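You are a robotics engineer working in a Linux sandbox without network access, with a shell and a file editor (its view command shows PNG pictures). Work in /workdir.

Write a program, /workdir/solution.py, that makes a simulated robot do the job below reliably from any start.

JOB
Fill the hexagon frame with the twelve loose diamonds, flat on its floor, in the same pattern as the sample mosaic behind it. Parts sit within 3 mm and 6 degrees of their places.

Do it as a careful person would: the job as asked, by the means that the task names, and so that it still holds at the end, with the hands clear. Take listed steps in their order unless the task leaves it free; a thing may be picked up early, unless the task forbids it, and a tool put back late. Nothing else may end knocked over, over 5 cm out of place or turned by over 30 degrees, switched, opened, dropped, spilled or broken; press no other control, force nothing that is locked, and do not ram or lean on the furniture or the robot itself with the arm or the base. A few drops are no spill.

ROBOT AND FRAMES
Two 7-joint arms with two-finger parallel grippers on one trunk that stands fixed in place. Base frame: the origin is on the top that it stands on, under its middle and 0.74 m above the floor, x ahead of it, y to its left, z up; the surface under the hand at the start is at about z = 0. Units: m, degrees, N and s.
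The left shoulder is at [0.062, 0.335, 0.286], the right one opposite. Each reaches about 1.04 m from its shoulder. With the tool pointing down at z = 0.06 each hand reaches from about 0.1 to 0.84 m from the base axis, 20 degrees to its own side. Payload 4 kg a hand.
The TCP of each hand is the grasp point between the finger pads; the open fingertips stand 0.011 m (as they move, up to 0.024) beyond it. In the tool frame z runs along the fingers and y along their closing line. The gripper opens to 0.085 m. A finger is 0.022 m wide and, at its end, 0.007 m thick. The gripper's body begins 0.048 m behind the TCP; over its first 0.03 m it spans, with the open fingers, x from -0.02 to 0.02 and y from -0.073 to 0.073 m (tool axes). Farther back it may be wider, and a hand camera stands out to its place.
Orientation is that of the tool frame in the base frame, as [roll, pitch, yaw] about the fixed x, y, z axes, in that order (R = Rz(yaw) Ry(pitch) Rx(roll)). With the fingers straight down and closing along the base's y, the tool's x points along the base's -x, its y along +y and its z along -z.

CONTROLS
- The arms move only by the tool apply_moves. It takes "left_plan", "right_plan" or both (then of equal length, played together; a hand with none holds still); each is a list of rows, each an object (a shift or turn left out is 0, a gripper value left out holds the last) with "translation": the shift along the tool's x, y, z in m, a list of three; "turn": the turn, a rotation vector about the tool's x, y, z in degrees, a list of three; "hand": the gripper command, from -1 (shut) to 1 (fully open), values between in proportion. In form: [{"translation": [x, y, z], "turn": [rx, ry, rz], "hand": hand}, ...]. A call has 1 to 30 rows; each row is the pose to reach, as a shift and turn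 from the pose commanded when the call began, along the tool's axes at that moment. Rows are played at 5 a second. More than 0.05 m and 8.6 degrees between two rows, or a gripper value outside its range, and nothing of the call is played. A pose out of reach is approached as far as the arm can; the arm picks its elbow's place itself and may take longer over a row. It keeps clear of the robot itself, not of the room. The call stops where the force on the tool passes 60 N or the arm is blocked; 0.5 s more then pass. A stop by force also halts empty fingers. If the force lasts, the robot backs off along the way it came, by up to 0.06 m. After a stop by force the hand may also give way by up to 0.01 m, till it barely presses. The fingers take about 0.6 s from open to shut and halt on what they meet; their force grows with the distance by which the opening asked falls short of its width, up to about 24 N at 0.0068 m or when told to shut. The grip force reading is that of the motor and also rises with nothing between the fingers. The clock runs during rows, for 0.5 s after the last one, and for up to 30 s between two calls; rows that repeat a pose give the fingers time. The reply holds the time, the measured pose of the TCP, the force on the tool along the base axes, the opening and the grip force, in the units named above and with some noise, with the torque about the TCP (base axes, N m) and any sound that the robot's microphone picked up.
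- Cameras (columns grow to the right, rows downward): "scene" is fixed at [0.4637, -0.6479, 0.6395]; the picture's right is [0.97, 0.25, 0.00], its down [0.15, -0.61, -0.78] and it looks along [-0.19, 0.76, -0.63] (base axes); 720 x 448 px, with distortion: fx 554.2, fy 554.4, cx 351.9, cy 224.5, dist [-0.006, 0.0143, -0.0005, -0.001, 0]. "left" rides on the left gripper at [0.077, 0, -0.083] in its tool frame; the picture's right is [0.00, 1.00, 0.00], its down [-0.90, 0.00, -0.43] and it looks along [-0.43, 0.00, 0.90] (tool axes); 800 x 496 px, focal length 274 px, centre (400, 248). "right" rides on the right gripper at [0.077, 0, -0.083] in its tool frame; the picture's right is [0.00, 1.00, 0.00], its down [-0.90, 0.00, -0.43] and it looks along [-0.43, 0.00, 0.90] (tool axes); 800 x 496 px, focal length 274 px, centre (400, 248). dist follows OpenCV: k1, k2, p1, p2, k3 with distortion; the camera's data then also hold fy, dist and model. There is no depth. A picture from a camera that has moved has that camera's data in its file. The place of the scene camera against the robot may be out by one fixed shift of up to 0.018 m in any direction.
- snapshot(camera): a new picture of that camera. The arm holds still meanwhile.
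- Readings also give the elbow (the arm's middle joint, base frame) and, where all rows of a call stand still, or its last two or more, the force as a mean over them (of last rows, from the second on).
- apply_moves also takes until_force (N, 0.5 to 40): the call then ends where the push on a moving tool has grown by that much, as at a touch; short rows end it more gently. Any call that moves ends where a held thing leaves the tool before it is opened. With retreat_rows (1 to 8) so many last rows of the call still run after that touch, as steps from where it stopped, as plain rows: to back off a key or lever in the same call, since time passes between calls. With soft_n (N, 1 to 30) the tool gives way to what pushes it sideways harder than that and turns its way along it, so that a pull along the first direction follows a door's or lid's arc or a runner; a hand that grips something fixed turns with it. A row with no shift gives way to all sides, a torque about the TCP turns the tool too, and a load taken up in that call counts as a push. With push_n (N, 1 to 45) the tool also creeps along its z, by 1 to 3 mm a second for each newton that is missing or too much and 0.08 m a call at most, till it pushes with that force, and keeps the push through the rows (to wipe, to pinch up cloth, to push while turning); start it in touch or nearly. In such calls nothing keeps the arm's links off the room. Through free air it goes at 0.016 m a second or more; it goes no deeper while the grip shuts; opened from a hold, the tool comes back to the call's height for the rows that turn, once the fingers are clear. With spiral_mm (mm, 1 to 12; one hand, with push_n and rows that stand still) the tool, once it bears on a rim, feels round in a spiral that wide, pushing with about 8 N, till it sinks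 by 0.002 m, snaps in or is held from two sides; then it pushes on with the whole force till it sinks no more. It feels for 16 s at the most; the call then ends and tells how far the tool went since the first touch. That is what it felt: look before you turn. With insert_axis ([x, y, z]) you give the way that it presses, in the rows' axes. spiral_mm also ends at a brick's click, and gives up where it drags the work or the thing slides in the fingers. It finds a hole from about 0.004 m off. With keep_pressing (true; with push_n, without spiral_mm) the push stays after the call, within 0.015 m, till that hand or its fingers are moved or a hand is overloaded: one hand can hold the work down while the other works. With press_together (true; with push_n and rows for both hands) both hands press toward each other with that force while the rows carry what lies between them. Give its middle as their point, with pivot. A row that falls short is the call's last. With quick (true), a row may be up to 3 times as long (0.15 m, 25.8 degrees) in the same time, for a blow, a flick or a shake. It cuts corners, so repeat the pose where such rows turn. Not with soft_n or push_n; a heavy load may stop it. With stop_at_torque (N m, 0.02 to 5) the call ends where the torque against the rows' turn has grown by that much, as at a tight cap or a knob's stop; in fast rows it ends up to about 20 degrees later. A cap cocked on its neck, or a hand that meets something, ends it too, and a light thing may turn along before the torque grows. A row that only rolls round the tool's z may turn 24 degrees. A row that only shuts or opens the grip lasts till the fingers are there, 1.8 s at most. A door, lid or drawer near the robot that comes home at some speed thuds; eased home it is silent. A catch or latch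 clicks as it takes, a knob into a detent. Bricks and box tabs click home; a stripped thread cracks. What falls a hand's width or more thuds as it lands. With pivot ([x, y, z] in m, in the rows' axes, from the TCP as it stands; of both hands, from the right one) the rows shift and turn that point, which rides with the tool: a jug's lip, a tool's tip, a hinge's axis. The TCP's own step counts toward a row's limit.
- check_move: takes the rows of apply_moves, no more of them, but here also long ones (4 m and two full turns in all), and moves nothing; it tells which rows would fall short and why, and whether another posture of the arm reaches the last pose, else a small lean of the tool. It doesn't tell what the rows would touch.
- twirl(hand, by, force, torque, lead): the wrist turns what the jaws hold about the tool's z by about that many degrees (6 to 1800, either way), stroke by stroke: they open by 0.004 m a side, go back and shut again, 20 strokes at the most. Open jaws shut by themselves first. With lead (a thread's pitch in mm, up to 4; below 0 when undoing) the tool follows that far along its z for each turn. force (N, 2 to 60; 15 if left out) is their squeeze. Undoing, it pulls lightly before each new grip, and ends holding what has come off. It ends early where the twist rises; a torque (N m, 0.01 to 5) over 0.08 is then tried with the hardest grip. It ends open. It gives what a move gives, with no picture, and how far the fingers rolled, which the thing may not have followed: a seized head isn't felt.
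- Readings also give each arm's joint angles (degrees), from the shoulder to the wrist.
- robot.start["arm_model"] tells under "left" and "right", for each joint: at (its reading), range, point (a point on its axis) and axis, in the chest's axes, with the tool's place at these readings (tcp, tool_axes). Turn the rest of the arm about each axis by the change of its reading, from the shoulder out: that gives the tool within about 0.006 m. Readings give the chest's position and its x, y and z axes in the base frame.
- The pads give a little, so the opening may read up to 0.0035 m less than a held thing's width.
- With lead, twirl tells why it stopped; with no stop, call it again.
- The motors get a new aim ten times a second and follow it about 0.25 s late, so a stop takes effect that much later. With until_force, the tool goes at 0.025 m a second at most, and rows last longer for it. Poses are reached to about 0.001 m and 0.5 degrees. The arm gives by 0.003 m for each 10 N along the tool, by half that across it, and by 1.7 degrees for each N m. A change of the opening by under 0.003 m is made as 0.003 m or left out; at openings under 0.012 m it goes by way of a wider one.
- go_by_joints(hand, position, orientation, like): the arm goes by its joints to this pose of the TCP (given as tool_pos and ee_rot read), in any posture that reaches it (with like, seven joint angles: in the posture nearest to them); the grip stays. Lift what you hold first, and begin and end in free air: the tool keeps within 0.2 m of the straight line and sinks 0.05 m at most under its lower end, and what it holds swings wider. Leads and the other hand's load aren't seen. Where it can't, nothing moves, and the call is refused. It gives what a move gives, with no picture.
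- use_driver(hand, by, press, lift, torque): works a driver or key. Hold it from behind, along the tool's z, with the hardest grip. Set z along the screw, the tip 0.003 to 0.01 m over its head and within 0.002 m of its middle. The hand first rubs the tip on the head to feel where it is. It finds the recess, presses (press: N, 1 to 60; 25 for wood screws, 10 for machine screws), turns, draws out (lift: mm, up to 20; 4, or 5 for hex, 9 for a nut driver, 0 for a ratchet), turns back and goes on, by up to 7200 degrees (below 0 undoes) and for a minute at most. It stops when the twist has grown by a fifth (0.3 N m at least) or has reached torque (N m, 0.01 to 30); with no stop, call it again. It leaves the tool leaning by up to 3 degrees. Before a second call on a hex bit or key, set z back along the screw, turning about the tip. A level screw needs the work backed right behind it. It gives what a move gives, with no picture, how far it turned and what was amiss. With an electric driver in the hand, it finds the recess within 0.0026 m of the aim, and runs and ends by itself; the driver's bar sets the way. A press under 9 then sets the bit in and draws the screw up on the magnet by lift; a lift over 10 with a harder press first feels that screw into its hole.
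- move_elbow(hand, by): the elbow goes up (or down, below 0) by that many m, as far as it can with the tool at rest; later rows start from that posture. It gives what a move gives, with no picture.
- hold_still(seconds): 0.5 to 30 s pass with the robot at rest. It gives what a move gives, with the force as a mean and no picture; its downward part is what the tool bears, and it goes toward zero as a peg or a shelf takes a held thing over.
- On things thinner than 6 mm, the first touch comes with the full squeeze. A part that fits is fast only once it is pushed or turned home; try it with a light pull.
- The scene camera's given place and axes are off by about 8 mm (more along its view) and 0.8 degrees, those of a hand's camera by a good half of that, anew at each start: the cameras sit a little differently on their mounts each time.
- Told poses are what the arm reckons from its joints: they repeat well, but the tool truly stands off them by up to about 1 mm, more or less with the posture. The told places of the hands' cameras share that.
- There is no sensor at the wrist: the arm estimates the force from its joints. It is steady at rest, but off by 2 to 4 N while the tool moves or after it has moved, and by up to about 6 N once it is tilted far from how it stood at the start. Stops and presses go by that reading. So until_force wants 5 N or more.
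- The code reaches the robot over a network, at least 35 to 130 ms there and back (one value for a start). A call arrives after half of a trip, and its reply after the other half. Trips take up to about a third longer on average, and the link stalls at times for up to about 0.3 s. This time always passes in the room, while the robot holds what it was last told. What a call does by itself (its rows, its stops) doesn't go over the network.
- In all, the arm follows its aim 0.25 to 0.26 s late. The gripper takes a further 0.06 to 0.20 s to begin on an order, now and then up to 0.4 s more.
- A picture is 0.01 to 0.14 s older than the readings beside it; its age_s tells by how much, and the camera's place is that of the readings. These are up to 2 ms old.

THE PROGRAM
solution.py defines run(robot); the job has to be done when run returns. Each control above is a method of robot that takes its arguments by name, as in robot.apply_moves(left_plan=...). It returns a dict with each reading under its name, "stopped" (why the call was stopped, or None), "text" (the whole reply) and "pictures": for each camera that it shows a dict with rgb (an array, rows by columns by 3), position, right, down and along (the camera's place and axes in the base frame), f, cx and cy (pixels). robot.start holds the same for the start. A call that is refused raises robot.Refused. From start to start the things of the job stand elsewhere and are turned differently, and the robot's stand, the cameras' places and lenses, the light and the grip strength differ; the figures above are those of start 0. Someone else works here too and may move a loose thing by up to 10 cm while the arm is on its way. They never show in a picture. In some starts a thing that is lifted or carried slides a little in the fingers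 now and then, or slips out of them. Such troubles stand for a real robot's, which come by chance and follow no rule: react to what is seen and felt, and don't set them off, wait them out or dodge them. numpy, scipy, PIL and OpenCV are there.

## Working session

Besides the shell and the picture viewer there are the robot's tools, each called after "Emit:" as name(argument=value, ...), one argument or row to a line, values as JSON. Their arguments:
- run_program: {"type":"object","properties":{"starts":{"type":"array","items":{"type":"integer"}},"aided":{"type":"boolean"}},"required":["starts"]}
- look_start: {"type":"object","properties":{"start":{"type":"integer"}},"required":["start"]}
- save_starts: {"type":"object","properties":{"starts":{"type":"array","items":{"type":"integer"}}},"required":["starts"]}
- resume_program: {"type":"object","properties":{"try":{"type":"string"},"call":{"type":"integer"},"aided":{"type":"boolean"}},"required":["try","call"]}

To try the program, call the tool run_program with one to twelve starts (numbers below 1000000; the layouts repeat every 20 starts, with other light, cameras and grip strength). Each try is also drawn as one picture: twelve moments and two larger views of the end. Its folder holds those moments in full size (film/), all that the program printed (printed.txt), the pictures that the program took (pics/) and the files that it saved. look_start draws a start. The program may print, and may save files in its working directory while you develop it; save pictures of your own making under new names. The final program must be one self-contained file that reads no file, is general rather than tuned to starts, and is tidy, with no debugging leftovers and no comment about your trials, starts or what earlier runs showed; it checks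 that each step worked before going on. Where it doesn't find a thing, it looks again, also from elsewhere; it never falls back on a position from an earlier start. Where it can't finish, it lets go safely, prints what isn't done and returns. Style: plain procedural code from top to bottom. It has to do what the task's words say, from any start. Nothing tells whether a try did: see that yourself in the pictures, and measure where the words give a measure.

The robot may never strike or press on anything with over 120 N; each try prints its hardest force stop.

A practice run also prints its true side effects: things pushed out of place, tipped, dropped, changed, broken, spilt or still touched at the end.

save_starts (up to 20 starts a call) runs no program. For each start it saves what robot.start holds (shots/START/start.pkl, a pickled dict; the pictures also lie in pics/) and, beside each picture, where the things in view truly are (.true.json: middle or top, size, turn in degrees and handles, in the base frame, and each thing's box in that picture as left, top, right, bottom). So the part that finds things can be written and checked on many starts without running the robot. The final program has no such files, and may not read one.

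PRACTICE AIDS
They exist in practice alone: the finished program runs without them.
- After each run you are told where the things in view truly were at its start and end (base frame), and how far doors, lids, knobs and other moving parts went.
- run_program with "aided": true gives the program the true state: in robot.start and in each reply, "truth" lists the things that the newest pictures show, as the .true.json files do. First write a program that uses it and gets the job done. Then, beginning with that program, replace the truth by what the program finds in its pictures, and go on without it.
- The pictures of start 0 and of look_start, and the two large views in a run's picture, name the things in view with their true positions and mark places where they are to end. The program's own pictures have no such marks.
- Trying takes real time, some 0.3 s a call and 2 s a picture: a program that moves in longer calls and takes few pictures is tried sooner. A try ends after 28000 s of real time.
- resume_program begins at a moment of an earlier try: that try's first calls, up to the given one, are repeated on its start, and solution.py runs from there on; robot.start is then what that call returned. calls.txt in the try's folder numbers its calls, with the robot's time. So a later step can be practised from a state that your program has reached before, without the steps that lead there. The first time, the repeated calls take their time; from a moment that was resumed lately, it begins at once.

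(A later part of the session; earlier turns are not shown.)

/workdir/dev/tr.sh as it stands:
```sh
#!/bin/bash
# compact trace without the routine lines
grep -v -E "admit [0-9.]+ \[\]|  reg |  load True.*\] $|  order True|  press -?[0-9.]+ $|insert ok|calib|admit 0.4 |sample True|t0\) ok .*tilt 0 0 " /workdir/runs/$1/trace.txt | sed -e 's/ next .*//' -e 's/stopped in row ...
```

Emit:
run_program(
  starts=[8,9,11,12,15],
)

```text
start 8: the program ran to its end; ended at 4387 s after 2052 calls; force stops 0; side effects: none; picture: runs/011_start8/film.png
truly, at the start (base frame, m): beige diamond middle [0.215, 0.197, 0.008], turned -75.0 degrees; beige diamond middle [0.339, -0.136, 0.008], turned 57.0 degrees; beige diamond middle [0.362, 0.287, 0.008], turned -92.0 degrees; beige diamond middle [0.258, 0.278, 0.008], turned 8.0 degrees; gold diamond middle [0.254, -0.106, 0.013], turned -108.0 degrees; gold diamond middle [0.444, -0.105, 0.013], turned -90.0 degrees; gold diamond middle [0.428, 0.182, 0.013], turned -47.0 degrees; gold diamond middle [0.421, -0.225, 0.013], turned -84.0 degrees; black diamond middle [0.434, 0.296, 0.017], turned 141.0 degrees; black diamond middle [0.236, -0.225, 0.017], turned -114.0 degrees; black diamond middle [0.16, -0.014, 0.017], turned -88.0 degrees; black diamond middle [0.326, 0.184, 0.017], turned -108.0 degrees; hexagon frame middle [0.335, 0.048, 0.011], turned -90.0 degrees; sample mosaic middle [0.605, 0.001, 0.068], turned -119.0 degrees; teal t-shirt middle [0.378, 0.662, 0.032], its own corners (two of the hem, then the upper outer ends) [[0.352, 0.634, 0.002], [0.363, 0.693, 0.001], [0.348, 0.752, 0.001], [0.422, 0.617, 0.001]], the middle of its top edge [0.393, 0.685, 0.061], 19% lying open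; letter e block middle [0.335, -0.362, 0.015], turned -96.0 degrees
truly, at the end (base frame, m): beige diamond middle [0.29, 0.022, 0.018], turned -60.0 degrees; beige diamond middle [0.35, 0.024, 0.018], turned 122.0 degrees; beige diamond middle [0.32, 0.073, 0.018], turned -61.0 degrees; beige diamond middle [0.379, 0.074, 0.018], turned -60.0 degrees; gold diamond middle [0.334, -0.112, 0.013], turned -180.0 degrees; gold diamond middle [0.364, 0.049, 0.023], turned -180.0 degrees; gold diamond middle [0.394, 0.188, 0.013], turned -180.0 degrees; gold diamond middle [0.234, -0.072, 0.013], turned 0.0 degrees; black diamond middle [0.434, 0.296, 0.017], turned 141.0 degrees; black diamond middle [0.236, -0.225, 0.017], turned -114.0 degrees; black diamond middle [0.16, -0.014, 0.017], turned -88.0 degrees; black diamond middle [0.37, 0.05, 0.049], turned -126.0 degrees; hexagon frame middle [0.335, 0.048, 0.011], turned -90.0 degrees; sample mosaic middle [0.605, 0.001, 0.068], turned -119.0 degrees; teal t-shirt middle [0.378, 0.662, 0.032], its own corners (two of the hem, then the upper outer ends) [[0.352, 0.634, 0.002], [0.363, 0.693, 0.001], [0.348, 0.752, 0.001], [0.422, 0.617, 0.001]], the middle of its top edge [0.393, 0.685, 0.061], 19% lying open
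Not done: these diamonds are not in place: beige, gold, gold, gold, gold, black, black, black, black.
cpu 3186 pics 633 {'FAILED': 24, 'SLID': 1, 'left the tool': 0, 'stock': 72, 'SEEK': 22, 'bring_in': 0, 'order False': 0, 'HIGH': 0}

start 9: the program ran to its end; ended at 724 s after 506 calls; force stops 0; side effects: none; picture: runs/011_start9/film.png
truly, at the start (base frame, m): beige diamond middle [0.153, 0.051, 0.008], turned -39.0 degrees; beige diamond middle [0.375, -0.164, 0.008], turned -116.0 degrees; beige diamond middle [0.198, 0.224, 0.008], turned -68.0 degrees; beige diamond middle [0.182, 0.142, 0.008], turned -102.0 degrees; gold diamond middle [0.289, -0.156, 0.013], turned -70.0 degrees; gold diamond middle [0.477, -0.079, 0.013], turned -104.0 degrees; gold diamond middle [0.421, 0.154, 0.013], turned -119.0 degrees; gold diamond middle [0.471, -0.208, 0.013], turned -73.0 degrees; black diamond middle [0.467, 0.249, 0.017], turned 90.0 degrees; black diamond middle [0.186, -0.169, 0.017], turned -88.0 degrees; black diamond middle [0.219, -0.076, 0.017], turned -96.0 degrees; black diamond middle [0.33, 0.151, 0.017], turned -111.0 degrees; sample mosaic middle [0.57, 0.103, 0.068], turned -104.0 degrees; hexagon frame middle [0.335, -0.002, 0.011], turned -90.0 degrees; end stop middle [0.41, -0.447, 0.021], turned -90.0 degrees; letter e block middle [0.335, -0.412, 0.015], turned -96.0 degrees
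truly, at the end (base frame, m): beige diamond middle [0.321, 0.024, 0.018], turned 120.0 degrees; beige diamond middle [0.351, -0.028, 0.018], turned -60.0 degrees; beige diamond middle [0.38, 0.024, 0.018], turned -60.0 degrees; beige diamond middle [0.291, -0.027, 0.018], turned -59.0 degrees; gold diamond middle [0.306, -0.002, 0.023], turned 1.0 degrees; gold diamond middle [0.366, -0.001, 0.023], turned 0.0 degrees; gold diamond middle [0.335, -0.054, 0.023], turned -180.0 degrees; gold diamond middle [0.336, 0.05, 0.023], turned 0.0 degrees; black diamond middle [0.321, -0.028, 0.027], turned 60.0 degrees; black diamond middle [0.35, 0.024, 0.027], turned -120.0 degrees; black diamond middle [0.38, -0.027, 0.027], turned -120.0 degrees; black diamond middle [0.291, 0.024, 0.027], turned 60.0 degrees; hexagon frame middle [0.335, -0.002, 0.011], turned -90.0 degrees; sample mosaic middle [0.57, 0.103, 0.068], turned -104.0 degrees; stamp holder middle [0.325, -0.622, 0.041], turned -90.0 degrees
The mosaic is complete.
cpu 89 pics 122 {'FAILED': 0, 'SLID': 2, 'left the tool': 0, 'stock': 9, 'SEEK': 0, 'bring_in': 1, 'order False': 0, 'HIGH': 0}

start 11: the program ran to its end; ended at 1179 s after 822 calls; force stops 0; side effects: none; picture: runs/011_start11/film.png
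truly, at the start (base frame, m): beige diamond middle [0.145, 0.048, 0.008], turned -95.0 degrees; beige diamond middle [0.302, -0.283, 0.008], turned -86.0 degrees; beige diamond middle [0.223, 0.171, 0.008], turned -73.0 degrees; beige diamond middle [0.37, 0.276, 0.008], turned 6.0 degrees; gold diamond middle [0.318, -0.139, 0.013], turned -113.0 degrees; gold diamond middle [0.407, -0.155, 0.013], turned -139.0 degrees; gold diamond middle [0.462, 0.134, 0.013], turned -69.0 degrees; gold diamond middle [0.421, -0.236, 0.013], turned -93.0 degrees; black diamond middle [0.531, 0.184, 0.017], turned -74.0 degrees; black diamond middle [0.142, -0.222, 0.017], turned -73.0 degrees; black diamond middle [0.234, -0.157, 0.017], turned -23.0 degrees; black diamond middle [0.326, 0.143, 0.017], turned -105.0 degrees; sample mosaic middle [0.567, -0.047, 0.068], turned -66.0 degrees; hexagon frame middle [0.335, -0.002, 0.011], turned -90.0 degrees
truly, at the end (base frame, m): beige diamond middle [0.38, 0.024, 0.018], turned -60.0 degrees; beige diamond middle [0.321, 0.024, 0.018], turned -60.0 degrees; beige diamond middle [0.35, -0.027, 0.018], turned -60.0 degrees; beige diamond middle [0.291, -0.028, 0.018], turned 120.0 degrees; gold diamond middle [0.306, -0.002, 0.023], turned -180.0 degrees; gold diamond middle [0.365, -0.001, 0.023], turned 0.0 degrees; gold diamond middle [0.335, 0.05, 0.023], turned 0.0 degrees; gold diamond middle [0.336, -0.053, 0.023], turned -180.0 degrees; black diamond middle [0.32, -0.027, 0.027], turned -120.0 degrees; black diamond middle [0.351, 0.024, 0.027], turned -120.0 degrees; black diamond middle [0.292, 0.024, 0.027], turned -120.0 degrees; black diamond middle [0.38, -0.027, 0.027], turned -120.0 degrees; hexagon frame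 middle [0.335, -0.002, 0.011], turned -90.0 degrees; sample mosaic middle [0.567, -0.047, 0.068], turned -66.0 degrees; stamp holder middle [0.325, -0.622, 0.041], turned -90.0 degrees
The mosaic is complete.
cpu 190 pics 192 {'FAILED': 3, 'SLID': 5, 'left the tool': 3, 'stock': 18, 'SEEK': 1, 'bring_in': 1, 'order False': 0, 'HIGH': 0}

start 12: the program ran to its end; ended at 1035 s after 729 calls; force stops 0; side effects: none; picture: runs/011_start12/film.png
truly, at the start (base frame, m): beige diamond middle [0.132, 0.123, 0.008], turned -60.0 degrees; beige diamond middle [0.266, -0.178, 0.008], turned -103.0 degrees; beige diamond middle [0.254, 0.193, 0.008], turned -43.0 degrees; beige diamond middle [0.18, 0.209, 0.008], turned -86.0 degrees; gold diamond middle [0.469, 0.029, 0.013], turned -74.0 degrees; gold diamond middle [0.331, -0.101, 0.013], turned -94.0 degrees; gold diamond middle [0.419, 0.219, 0.013], turned -74.0 degrees; gold diamond middle [0.488, -0.163, 0.013], turned -59.0 degrees; black diamond middle [0.462, 0.299, 0.017], turned -105.0 degrees; black diamond middle [0.147, -0.144, 0.017], turned -65.0 degrees; black diamond middle [0.155, 0.024, 0.017], turned -69.0 degrees; black diamond middle [0.335, 0.198, 0.017], turned -111.0 degrees; hexagon frame middle [0.335, 0.048, 0.011], turned -90.0 degrees; sample mosaic middle [0.612, 0.046, 0.068], turned -75.0 degrees; teal t-shirt middle [0.378, 0.662, 0.032], its own corners (two of the hem, then the upper outer ends) [[0.352, 0.634, 0.002], [0.363, 0.693, 0.001], [0.348, 0.752, 0.001], [0.422, 0.617, 0.001]], the middle of its top edge [0.393, 0.685, 0.061], 19% lying open
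truly, at the end (base frame, m): beige diamond middle [0.32, 0.074, 0.018], turned -60.0 degrees; beige diamond middle [0.29, 0.023, 0.018], turned -60.0 degrees; beige diamond middle [0.351, 0.023, 0.018], turned -62.0 degrees; beige diamond middle [0.38, 0.074, 0.018], turned -60.0 degrees; gold diamond middle [0.336, -0.003, 0.023], turned -180.0 degrees; gold diamond middle [0.335, 0.1, 0.023], turned 0.0 degrees; gold diamond middle [0.306, 0.049, 0.023], turned 0.0 degrees; gold diamond middle [0.366, 0.049, 0.023], turned -1.0 degrees; black diamond middle [0.349, 0.075, 0.027], turned -120.0 degrees; black diamond middle [0.291, 0.075, 0.027], turned -120.0 degrees; black diamond middle [0.32, 0.023, 0.027], turned -120.0 degrees; black diamond middle [0.38, 0.023, 0.027], turned -120.0 degrees; hexagon frame middle [0.335, 0.048, 0.011], turned -90.0 degrees; sample mosaic middle [0.612, 0.046, 0.068], turned -75.0 degrees; stamp holder middle [0.325, -0.572, 0.041], turned -90.0 degrees
The mosaic is complete.
cpu 141 pics 176 {'FAILED': 0, 'SLID': 1, 'left the tool': 0, 'stock': 15, 'SEEK': 0, 'bring_in': 1, 'order False': 0, 'HIGH': 0}

start 15: the program ran to its end; ended at 125 s after 82 calls; force stops 0; side effects: none; picture: runs/011_start15/film.png
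truly, at the start (base frame, m): beige diamond middle [0.141, 0.206, 0.008], turned 136.0 degrees; beige diamond middle [0.281, -0.054, 0.008], turned -60.0 degrees; beige diamond middle [0.337, 0.362, 0.008], turned -76.0 degrees; beige diamond middle [0.152, 0.287, 0.008], turned -111.0 degrees; gold diamond middle [0.211, -0.026, 0.013], turned -83.0 degrees; gold diamond middle [0.378, -0.047, 0.013], turned -128.0 degrees; gold diamond middle [0.425, 0.24, 0.013], turned -59.0 degrees; gold diamond middle [0.474, -0.075, 0.013], turned -124.0 degrees; black diamond middle [0.407, 0.333, 0.017], turned -129.0 degrees; black diamond middle [0.193, -0.11, 0.017], turned -1.0 degrees; black diamond middle [0.194, 0.069, 0.017], turned -131.0 degrees; black diamond middle [0.341, 0.243, 0.017], turned -112.0 degrees; sample mosaic middle [0.581, 0.22, 0.068], turned -125.0 degrees; hexagon frame middle [0.335, 0.098, 0.011], turned -90.0 degrees; teal t-shirt middle [0.378, 0.712, 0.032], its own corners (two of the hem, then the upper outer ends) [[0.352, 0.684, 0.002], [0.363, 0.743, 0.001], [0.348, 0.802, 0.001], [0.422, 0.667, 0.001]], the middle of its top edge [0.393, 0.735, 0.061], 19% lying open
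truly, at the end (base frame, m): beige diamond middle [0.141, 0.206, 0.008], turned 136.0 degrees; beige diamond middle [0.281, -0.054, 0.008], turned -60.0 degrees; beige diamond middle [0.337, 0.362, 0.008], turned -76.0 degrees; gold diamond middle [0.211, -0.026, 0.013], turned -83.0 degrees; gold diamond middle [0.378, -0.047, 0.013], turned -128.0 degrees; gold diamond middle [0.425, 0.24, 0.013], turned -59.0 degrees; gold diamond middle [0.474, -0.075, 0.013], turned -124.0 degrees; black diamond middle [0.407, 0.333, 0.017], turned -129.0 degrees; black diamond middle [0.193, -0.11, 0.017], turned -1.0 degrees; black diamond middle [0.194, 0.069, 0.017], turned -131.0 degrees; black diamond middle [0.341, 0.243, 0.017], turned -112.0 degrees; sample mosaic middle [0.581, 0.22, 0.068], turned -125.0 degrees; hexagon frame middle [0.335, 0.098, 0.011], turned -90.0 degrees; teal t-shirt middle [0.378, 0.712, 0.032], its own corners (two of the hem, then the upper outer ends) [[0.352, 0.684, 0.002], [0.363, 0.743, 0.001], [0.348, 0.802, 0.001], [0.422, 0.667, 0.001]], the middle of its top edge [0.393, 0.735, 0.061], 19% lying open
Not done: the sample could not be read.
cpu 14 pics 24 {'FAILED': 0, 'SLID': 0, 'left the tool': 0, 'stock': 0, 'SEEK': 0, 'bring_in': 0, 'order False': 0, 'HIGH': 0}
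```

```bash
cd /workdir; cat runs/011_start15/trace.txt | cut -c1-200; dev/tr.sh 011_start8 | head -60
```

```text
[60s #12] calib right True [ 1.04 -0.19  3.49] [-0.15 -0.08  0.19] frame [334.8   98.18  -0.  ] -0.06 bias [-0. -0.]
[69s #12]   short right [548.05 242.47 200.  ] at [499.9 217.  198.6] None [0.0, 0.2, -1.8] 0.0853 [ 51  72   2   2  -2 106  65]
[70s #12]   short right [531.65 253.91 220.  ] at [498.8 215.2 209.4] None [-0.4, 0.5, -0.7] 0.0853 [ 51  71   2   1  -2 107  65]
[72s #12]   short right [515.24 265.35 190.  ] at [499.4 217.8 206.7] None [-0.4, -1.6, 0.4] 0.0853 [ 51  71   2   1  -2 107  66]
[72s #12] sample False 
[94s #18]   short right [548.11 242.54 200.  ] at [535.6 182.2 199.3] None [0.3, -1.2, 0.6] 0.0853 [ 46  72  -5   1   2 107  98]
[96s #18]   short right [531.71 253.99 220.  ] at [534.9 181.  209.5] None [0.1, -0.7, -0.1] 0.0853 [ 46  71  -5   1   2 108  98]
[97s #18]   short right [515.32 265.45 190.  ] at [532.6 185.6 207.5] None [-0.5, 0.6, 0.0] 0.0853 [ 46  71  -5   2   2 107  98]
[97s #18] sample False 
[121s #24]   short right [548.12 242.54 200.  ] at [527.3 187.6 205.3] None [0.0, 1.3, -0.4] 0.0853 [ 46  71  -6   2   2 107  98]
[123s #24]   short right [531.74 254.01 220.  ] at [525.6 186.3 214.3] None [0.1, -0.6, -0.8] 0.0853 [ 46  70  -4   2   1 108  98]
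[124s #24]   short right [515.37 265.49 190.  ] at [524.4 191.2 212.2] None [2.0, -1.4, -0.8] 0.0853 [ 47  70  -4   3   1 106  97]
[124s #24] sample False 
[106s #19] pick right beige(214.5,197.0,8.0 y105 t0) FAILED ['be0.73/0.1', 'be0.04/0.2'] gap 0.0468 0.0469 tilt 0 0 resid 0 roll 119 87
[120s #23]   admit 0.6 ['beige(271.9,210.8,8.0 y101 t0)0.74']
[120s #23] stock [214.54 197.05   8.  ] missing [] open 11 cpu 6
[127s #23]   elbow [91.2, 44.0, 32.1, 80.1, -24.5, 62.8, -86.1] [78.6, 41.6, 9.0, 79.4, -6.9, 59.5, -99.3] [0.04 0.43 0.4 ]
[206s #35]   elbow [25.0, 40.8, -37.6, 96.8, 30.3, 52.8, 72.2] [49.1, 34.7, 0.9, 97.8, -0.5, 47.3, 98.8] [ 0.04  0.03 -0.4 ]
[221s #37] DROPPED gold [330.08   0.82  96.82]
[238s #41]   admit 0.6 ['gold(333.8,-1.7,22.5 y179 t0)0.73']
[238s #41] stock [327.92  -0.71  72.12] missing [] open 7 cpu 1
[266s #45]   elbow [80.7, 33.3, 36.0, 107.9, -26.0, 47.1, 1.6] [76.8, 32.2, 29.9, 107.7, -21.7, 45.7, -2.6] [ 0.17 -0.02  0.08]
[279s #48]   load True [0.07 0.61 3.57] [0.   0.37 0.28] SLID
[307s #51] DROPPED gold [371.09 136.9   91.05]
[324s #55]   admit 0.6 ['gold(479.0,169.2,12.5 y20 t0)0.65']
[324s #55] stock [376.02 133.29  66.42] missing [] open 5 cpu 5
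[331s #55]   elbow [79.7, 48.9, 46.9, 78.1, -36.5, 68.0, -78.2] [62.7, 43.1, 13.3, 76.8, -10.4, 61.2, -96.6] [ 0.37 -0.07  0.52]
[370s #61] DROPPED black [364.38  61.18 102.09]
[387s #65]   admit 0.45 ['black(546.7,18.0,21.4 y89 t4)0.54', 'beige(291.0,73.1,26.2 y62 t14)0.48']
[387s #65] stock [363.76  58.85  72.76] missing ['gold'] open 6 cpu 96
[419s #65]   elbow [25.8, 43.5, -44.5, 90.9, 33.9, 59.7, 92.8] [45.8, 35.7, -9.5, 91.8, 6.9, 52.9, 114.9] [-0.08  0.15  0.14]
[446s #68] set_down 0.0293 [239.2 -74.6  43. ] [ 0.31 55.77  0.04 85.57 -0.09  0.05] [ 53.  30.  -3. 131.   4.  19.  92.]
[462s #72]   admit 0.6 ['gold(234.0,-72.2,12.5 y-1 t0)0.74']
[462s #72] stock [235.21 -71.67  13.35] missing ['gold'] open 7 cpu 40
[493s #72]   elbow [91.9, 20.2, 45.8, 127.1, -22.0, 40.7, -79.3] [81.6, 18.0, 32.1, 126.7, -14.8, 38.9, -87.5] [ 0.05  0.06 -0.1 ]
[501s #73] pick right beige(290.8,73.5,26.2 y63 t14) FAILED ['be0.23/0.4'] gap 0.0473 0.0469 tilt 1 15 resid 0 roll 208 268
[515s #77]   admit 0.45 ['beige(379.7,74.1,18.0 y-60 t0)0.51', 'beige(350.8,70.5,21.8 y61 t14)0.50']
[515s #77] stock [290.79  73.48  26.25] missing ['gold'] open 7 cpu 73
[547s #77]   elbow [40.0, 36.3, -31.3, 97.1, 23.0, 53.1, 100.5] [61.3, 32.1, 1.7, 98.0, -0.8, 49.8, 121.5] [ 0.19 -0.05  0.18]
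[575s #80] set_down 0.0288 [394.1 188.2  42.3] [ 0.62 57.59  0.04 87.39  0.05  0.09] [ 62.  56.  10.  66. -10.  58.  99.]
[590s #84]   admit 0.6 ['gold(394.5,188.3,12.5 y-0 t0)0.72']
[590s #84]   admit 0.45 ['gold(365.1,48.7,22.5 y-179 t0)0.48']
[590s #84] stock [395.09 188.19  12.62] missing ['beige'] open 7 cpu 57
[590s #84] SEEK ['beige']
[674s #99] set_down 0.0288 [ 334.5 -112.    39.8] [ 0.35 39.3   0.04 69.3  -0.19 -0.12] [ 41.  33.   3. 124.  -4.  23. 116.]
[689s #103]   admit 0.6 ['gold(334.2,-111.6,12.5 y0 t0)0.76']
[689s #103] stock [ 335.34 -112.01   12.58] missing [] open 8 cpu 5
[696s #103]   elbow [83.4, 31.7, 63.9, 120.7, -37.6, 50.8, -63.2] [57.4, 21.4, 25.0, 119.9, -13.7, 41.3, -89.4] [ 0.1  -0.15  0.4 ]
[705s #104] pick right gold(365.1,48.4,22.5 y-178 t0) FAILED ['go0.09/0.3'] gap 0.0473 0.0469 tilt 0 0 resid 0 roll 200 197
[718s #108]   admit 0.45 ['beige(349.9,23.4,18.0 y123 t0)0.55']
[718s #108] stock [365.12  48.38  22.5 ] missing ['gold'] open 9 cpu 73
[718s #108] SEEK ['gold']
[794s #124] stock [335.19  48.25  -0.  ] missing ['gold'] open 9 cpu 39
[837s #128]   admit 0.35 ['gold(364.4,48.6,22.5 y178 t0)0.39']
[837s #128] stock [335.19 268.25  -0.  ] missing [] open 8 cpu 30
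[868s #128]   elbow [54.8, 60.4, -31.9, 46.3, 27.9, 78.7, 108.0] [60.4, 57.9, -13.9, 46.6, 12.0, 76.5, 114.8] [-0.37 -0.19 -0.3 ]
[876s #129] pick right gold(364.0,48.7,22.5 y-180 t0) FAILED ['go0.33/0.4'] gap 0.0473 0.0469 tilt 0 0 resid 0 roll 82 77
[888s #133] stock [364.03  48.71  22.5 ] missing ['gold'] open 9 cpu 43
[888s #133] SEEK ['gold']
[968s #149] stock [335.19  48.25  -0.  ] missing ['gold'] open 9 cpu 42
[1011s #153]   admit 0.35 ['gold(364.5,48.8,22.5 y178 t0)0.35']
[1011s #153] stock [335.19 268.25  -0.  ] missing [] open 8 cpu 31
[1046s #154] pick right gold(364.3,48.7,22.5 y-180 t0) FAILED ['go0.33/0.2'] gap 0.0468 0.0469 tilt 0 0 resid 0 roll 82 77
[1058s #158] stock [364.28  48.72  22.5 ] missing ['gold'] open 9 cpu 42
[1058s #158] SEEK ['gold']
[1139s #174] stock [335.19  48.25  -0.  ] missing ['gold'] open 9 cpu 42
[1182s #178]   admit 0.35 ['gold(364.4,49.0,22.5 y179 t0)0.37']
[1182s #178] stock [335.19 268.25  -0.  ] missing [] open 8 cpu 30
[1216s #179] pick right gold(364.5,49.1,22.5 y-178 t0) FAILED ['go0.31/0.2'] gap 0.0468 0.0469 tilt 0 0 resid 0 roll 80 77
[1228s #183] stock [364.51  49.07  22.5 ] missing ['gold'] open 9 cpu 43
[1228s #183] SEEK ['gold']
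[1309s #199] stock [335.19  48.25  -0.  ] missing ['gold'] open 9 cpu 42
[1352s #203]   admit 0.35 ['gold(364.5,48.8,22.5 y178 t0)0.40']
```

```bash
cd /workdir && dev/tr.sh 011_start11 170 | grep -v -E "elbow|\] stock.*missing \[\]"; echo; dev/tr.sh 011_start12 170 | grep -v -E "elbow|\] stock.*missing \[\]"
```

```text
[88s #15] DROPPED beige [326.66  14.67  92.4 ]
[104s #19]   admit 0.6 ['beige(339.3,37.5,24.5 y-57 t90)0.70']
[124s #21] pick right beige(337.8,37.0,24.5 y-60 t90) ok ['be0.80/0.5', 'be0.85/1.2'] gap 0.0289 0.0409 tilt 52 45 resid 0 roll 188 96
[131s #22]   load True [ 0.   -0.11  1.85] [-0.05  4.45  0.19] SLID
[134s #22] set_down 0.0289 [256.5 107.3  28.2] [ 0.48 66.26  0.03 96.27 20.52 35.03] [  9.  75. -63.  94.  29.  47.  82.]
[152s #26]   admit 0.6 ['beige(236.3,118.9,8.0 y0 t0)0.70']
[194s #33]   load True [0.37 0.01 2.12] [-0.04  4.42  0.55] SLID
[301s #48] DROPPED gold [368.22   7.08  97.22]
[318s #52]   admit 0.6 ['gold(361.6,2.0,28.6 y1 t32)0.76']
[359s #54] pick right gold(361.6,2.2,28.6 y0 t32) ok ['go0.86/0.6', 'go0.86/0.4'] gap 0.0289 0.0469 tilt 24 15 resid 0 roll 194 261
[363s #55]   load True [-1.67  0.38  0.88] [-0.12  3.82  0.38] SLID
[367s #55] set_down 0.0289 [437.2 118.1  40.3] [  0.59  50.37   0.04 259.98  -5.67  -9.78] [ 75.  57.  39.  77. -26.  54. -66.]
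[383s #59]   admit 0.6 ['gold(436.2,119.0,12.5 y121 t0)0.71']
[409s #62] set_down 0.0289 [ 394.3 -134.7   28.6] [  0.39  31.08   0.03 120.68  -0.1   -0.1 ] [ 36.  37.   8. 118. -11.  26.  71.]
[426s #66]   admit 0.6 ['beige(394.3,-139.8,8.0 y120 t0)0.79']
[447s #69]   load True [-0.15  0.23  3.89] [ 0.05 -1.01  0.02] SLID
[451s #69] set_down 0.0289 [ 355.9 -200.3   41.9] [  0.32  24.62   0.04 264.52  -0.83  -0.36] [ 38.  31.  18. 130. -23.  22. -60.]
[466s #73]   admit 0.6 ['gold(355.7,-200.9,12.5 y150 t0)0.76']
[485s #75] DROPPED beige [346.81 -22.83  88.85]
[501s #79]   admit 0.6 ['beige(339.5,-29.9,18.0 y120 t0)0.72']
[524s #82] set_down 0.0289 [ 395.3 -140.5   28.2] [  0.39  30.27   0.03 270.27   0.04   0.14] [ 42.  38.  18. 119. -25.  28. -65.]
[539s #86]   admit 0.6 ['beige(395.3,-140.4,8.0 y90 t0)0.71']
[608s #96] DROPPED gold [362.88   4.46  97.42]
[624s #100]   admit 0.6 ['gold(385.1,-24.0,27.5 y45 t16)0.78']
[644s #102] pick right gold(385.3,-24.9,27.5 y45 t16) ok ['go0.82/0.5', 'go0.89/0.4'] gap 0.0289 0.0469 tilt 16 0 resid 0 roll 211 210
[652s #103] set_down 0.0289 [ 434.6 -120.2   38.2] [  0.43  29.96   0.04 209.76   0.2    0.  ] [ 40.  39.  15. 110. -18.  33. -12.]
[668s #107]   admit 0.6 ['gold(435.6,-120.6,12.5 y31 t0)0.74']
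[714s #113] DROPPED gold [ 359.64 -132.64   91.75]
[731s #117]   admit 0.6 ['gold(361.3,-111.6,14.5 y28 t90)0.79']
[773s #123] pick right gold(362.4,-112.2,14.5 y28 t90) ok ['go0.87/1.1', 'go0.61/0.1'] gap 0.0289 0.0409 tilt 52 45 resid 0 roll 109 89
[782s #124] set_down 0.0289 [ 302.5 -199.9   29.1] [  0.28  29.32   0.03  89.6  -39.05 -22.57] [ 80.  50.  18. 126.  36.  39.  19.]
[798s #128]   admit 0.6 ['gold(315.5,-221.6,12.5 y90 t0)0.72']
[863s #138]   short right [320.06 -26.86  98.  ] at [ 255.9 -127.7   98.6]  6 (right hand): the held thing left the tool; the comma [-1.3, -1.1, -2.4] 0.0 [ 47  18   2 13
[863s #138] insert FAILED [ -64.04 -101.1    42.6 ] [-1.3, -1.1, -2.4]
[880s #142]   admit 0.6 ['black(262.9,-107.5,14.5 y-36 t90)0.82']
[930s #146] bring_in left
[956s #154]   short left [349.75  25.01  98.4 ] at [ 196.76 -185.5    99.1 ]  6 (left hand): the held thing left the tool; the comman [-1.4, -0.4, -0.2] 0.0 [ 65  43 -17 
[956s #154] insert FAILED [-152.87 -210.58   42.7 ] [-1.4, -0.4, -0.2]
[973s #158]   admit 0.6 ['black(272.6,-209.7,14.5 y164 t90)0.77']
[980s #158]   unreachable left [[0.49, -64.02, 0.04, 127.32], [0.58, -64.52, 0.07, 94.52]]
[994s #160] pick left black(272.3,-209.6,14.5 y165 t90) ok ['bl0.84/0.6', 'bl0.86/0.6'] gap 0.0289 0.0409 tilt 41 45 resid 15 roll 136 88
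[998s #161]   load True [-0.35  0.7   1.14] [0.02 3.45 0.08] SLID
[1002s #161] set_down 0.0289 [ 393.49 -194.03   35.7 ] [  0.62 -57.93   0.04  87.93  24.22 -42.25] [96. 78. 50. 56. -2. 69. 76.]
[1007s #161]   short left [ 415.11 -180.8   130.  ] at [ 374.03 -205.6    60.7 ] None [0.3, 0.5, -0.6] 0.0851 [97 76 50 54 -1 73 76]
[1008s #161]   short left [ 390.68 -126.    130.  ] at [ 374.03 -205.6    60.7 ] None [0.2, 0.6, -0.6] 0.0851 [97 76 50 54 -1 73 76]
[1008s #161]   short left [366.25 -71.2  130.  ] at [ 373.93 -205.6    60.8 ] None [0.2, 0.6, -0.6] 0.0851 [97 76 50 54 -1 73 76]
[1009s #161]   short left [ 415.11 -180.8   130.  ] at [ 374.03 -205.6    60.8 ] None [0.3, 0.6, -0.6] 0.0851 [97 76 50 54 -1 73 76]
[1010s #161]   short left [ 390.68 -126.    130.  ] at [ 374.03 -205.6    60.8 ] None [0.3, 0.5, -0.6] 0.0851 [97 76 50 54 -1 73 76]
[1011s #161]   short left [366.25 -71.2  130.  ] at [ 374.03 -205.6    60.7 ] None [0.3, 0.6, -0.6] 0.0851 [97 76 50 54 -1 73 76]
[1012s #161]   short left [ 415.11 -180.8   130.  ] at [ 374.03 -205.6    60.7 ] None [0.2, 0.6, -0.6] 0.0851 [97 76 50 54 -1 73 76]
[1013s #161]   short left [ 390.68 -126.    130.  ] at [ 374.03 -205.6    60.8 ] None [0.2, 0.6, -0.6] 0.0851 [97 76 50 54 -1 73 76]
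[1014s #161]   short left [366.25 -71.2  130.  ] at [ 374.03 -205.6    60.7 ] None [0.3, 0.6, -0.7] 0.0851 [97 76 50 54 -1 73 76]
[1015s #161]   short left [ 415.11 -180.8   130.  ] at [ 374.03 -205.6    60.7 ] None [0.3, 0.5, -0.6] 0.0851 [97 76 50 54 -1 73 76]
[1016s #161]   short left [ 390.68 -126.    130.  ] at [ 373.93 -205.6    60.7 ] None [0.3, 0.6, -0.6] 0.0851 [97 76 50 54 -1 73 76]
[1017s #161]   short left [366.25 -71.2  130.  ] at [ 373.93 -205.6    60.8 ] None [0.3, 0.6, -0.7] 0.0851 [97 76 50 54 -1 73 76]
[1017s #161] stock [ 415.11 -180.8    22.86] missing ['black'] open 2 cpu 0
[1017s #161] SEEK ['black']
[1062s #171]   unreachable left [[0.49, -64.02, 0.04, 127.32], [0.58, -64.52, 0.07, 94.52]]
[1071s #173] pick left black(262.5,-108.0,14.5 y-35 t90) ok ['bl0.85/1.0', 'bl0.82/0.6'] gap 0.0289 0.0409 tilt 41 45 resid 15 roll 127 86
[1080s #174] set_down 0.0289 [ 394.75 -152.53   37.1 ] [  0.59 -55.69   0.04  85.74  22.47 -38.99] [91. 67. 32. 70. 16. 60. 66.]
[1097s #178]   admit 0.6 ['black(411.5,-143.9,17.0 y63 t0)0.74']
[1113s #180]   short left [289.7   24.46  98.8 ] at [ 383.99 -106.26   98.  ]  6 (left hand): the held thing left the tool; the comman [0.5, -1.1, 0.2] 0.0 [ 57  43   7  
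[1113s #180] insert FAILED [  94.17 -130.82   41.2 ] [0.5, -1.1, 0.2]
[1128s #184]   admit 0.6 ['black(440.1,-142.4,17.0 y61 t0)0.85']

[207s #35] DROPPED gold [357.41  18.01  89.55]
[222s #39]   admit 0.6 ['gold(377.3,33.8,24.5 y-56 t90)0.89']
[229s #39]   unreachable right [[0.47, 48.55, 0.05, 207.41], [0.38, 27.53, 0.06, 267.53]]
[239s #41] pick right gold(376.1,33.4,24.5 y-56 t90) ok ['go0.86/0.4', 'go0.86/1.2'] gap 0.0289 0.0359 tilt 41 45 resid 15 roll 203 272
[249s #42] set_down 0.0289 [ 386.5 -131.8   33.7] [  0.38  32.05   0.03 271.97  38.86  22.69] [-14.  54. -22. 108. -30.  47. -37.]
[264s #46]   admit 0.6 ['gold(378.6,-115.5,12.5 y87 t0)0.75']
[310s #52] DROPPED gold [308.36  43.39  96.68]
[326s #56]   admit 0.6 ['gold(310.7,42.0,30.8 y176 t20)0.82', 'beige(329.9,80.3,18.0 y137 t0)0.81']
[348s #58] pick right gold(310.7,42.1,30.8 y176 t20) ok ['go0.91/0.3', 'go0.92/0.2'] gap 0.0289 0.0469 tilt 7 15 resid 0 roll 212 270
[356s #59] set_down 0.0289 [220.  -55.6  37.8] [  0.32  60.51   0.04 270.41   7.53  13.09] [ 53.  34.  10. 129. -44.  29. -33.]
[371s #63]   admit 0.6 ['gold(214.0,-52.7,12.5 y120 t0)0.75']
[395s #66] set_down 0.0289 [454.9 147.4  28.7] [ 0.62 50.84  0.03 80.94 -0.17  0.1 ] [ 44.  59. -14.  64.  15.  58.  91.]
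[410s #70]   admit 0.6 ['beige(454.8,148.0,8.0 y120 t0)0.91']
[452s #76] DROPPED gold [306.27  42.67  97.79]
[468s #80]   admit 0.6 ['gold(308.6,46.3,22.5 y179 t0)0.82']
[493s #83] set_down 0.0289 [215.3 -52.4  38.1] [  0.32  61.52   0.04 211.82  -0.05   0.09] [ 70.  31.  12. 130. -20.  20. -11.]
[509s #87]   admit 0.6 ['gold(214.9,-52.8,12.5 y-1 t0)0.79']
[534s #90] set_down 0.0289 [454.7 147.5  29.3] [ 0.62 50.86  0.03 80.86  0.14  0.04] [48. 58. -4. 65.  4. 57. 97.]
[548s #94]   admit 0.6 ['beige(454.9,147.5,8.0 y120 t0)0.93']
[568s #96] DROPPED beige [315.81  73.57  99.55]
[583s #100]   admit 0.6 ['beige(317.4,71.7,18.0 y-61 t0)0.91']
[605s #103] set_down 0.0289 [455.3 147.6  28.8] [ 0.62 50.82  0.03 80.92 -0.17  0.1 ] [50. 58. -2. 65.  2. 57. 99.]
[620s #107]   admit 0.6 ['beige(454.8,147.8,8.0 y120 t0)0.93']
[662s #113] DROPPED gold [307.62  45.75 107.76]
[676s #117]   admit 0.6 ['gold(307.0,48.7,24.5 y-117 t90)0.88', 'beige(332.1,82.7,18.0 y138 t0)0.81']
[700s #119] pick right gold(306.7,48.5,24.5 y-116 t90) ok ['go0.88/0.5', 'go0.90/0.2'] gap 0.0249 0.043 tilt 0 0 resid 90 roll 174 182
[708s #120] set_down 0.0249 [215.4 -52.2  41.9] [  0.32  61.52   0.04 181.62   0.14   0.04] [ 63.  30.   4. 130.  -6.  19.   5.]
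[724s #124]   admit 0.6 ['gold(215.1,-52.0,14.5 y-120 t90)0.84']
[751s #127] set_down 0.0289 [455.1 147.5  27.9] [  0.62  50.83   0.03 140.93   0.     0.  ] [52. 58.  3. 65. -3. 57. 42.]
[767s #131]   admit 0.6 ['beige(455.4,148.1,8.0 y120 t0)0.93']
[819s #139]   unreachable right [[0.31, 58.69, 0.04, 256.23], [0.29, 68.28, 0.06, 278.28]]
[828s #141] pick right gold(214.0,-50.2,14.5 y-121 t90) ok ['go0.91/1.4', 'go0.70/0.7'] gap 0.0289 0.0409 tilt 52 45 resid 0 roll 257 263
[836s #142]   load True [-1.41  0.17  3.96] [ 0.04  6.57 -0.18] SLID
[840s #142] set_down 0.0289 [254.3 -80.1  35.8] [  0.32  52.97   0.04 263.1  -19.4  -33.25] [ 105.   47.   27.  126.   32.   30. -143.]
[856s #146]   admit 0.6 ['gold(272.4,-89.7,12.5 y0 t0)0.76']
[951s #158] bring_in left
```

```bash
cd /workdir; ls; wc -l src/*.py dev/*; cat build.sh
```

```text
build.sh
dev
pics
runs
shots
solution.py
src
start0
    208 src/a_head.py
    228 src/b_vision.py
    188 src/c_find.py
    173 src/d_move.py
    193 src/e_stock.py
    266 src/f_handle.py
    105 src/g_main.py
     59 dev/debug.py
     55 dev/geo.py
     22 dev/geo2.py
    681 dev/m.jpg
   8515 dev/m.png
    798 dev/m2.jpg
   2695 dev/m_right0.jpg
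   2580 dev/m_right1.jpg
   2616 dev/m_scene0.jpg
   2907 dev/m_scene1.jpg
     11 dev/mont.py
     13 dev/mont2.py
     10 dev/mounts.pkl
     46 dev/off.py
     12 dev/ov.py
      6 dev/show.py
      4 dev/sub.py
     17 dev/t.py
      9 dev/t1.py
     13 dev/t2.py
     23 dev/t_col.py
      9 dev/t_lie.py
     16 dev/t_plan.py
     18 dev/t_trk.py
     14 dev/test_drop.py
      3 dev/tr.sh
     10 dev/util.py
      3 dev/x003.npy
  22526 total
#!/bin/bash
# build.sh [final | extra-test-file]
cd /workdir; cat src/[a-x]_*.py > solution.py
if [ "$1" != final ]; then cat dev/debug.py >> solution.py; [ -n "$1" ] && cat "$1" >> solution.py; fi
python3 -c "import ast;ast.parse(open('solution.py').read())" && wc -l solution.py
```

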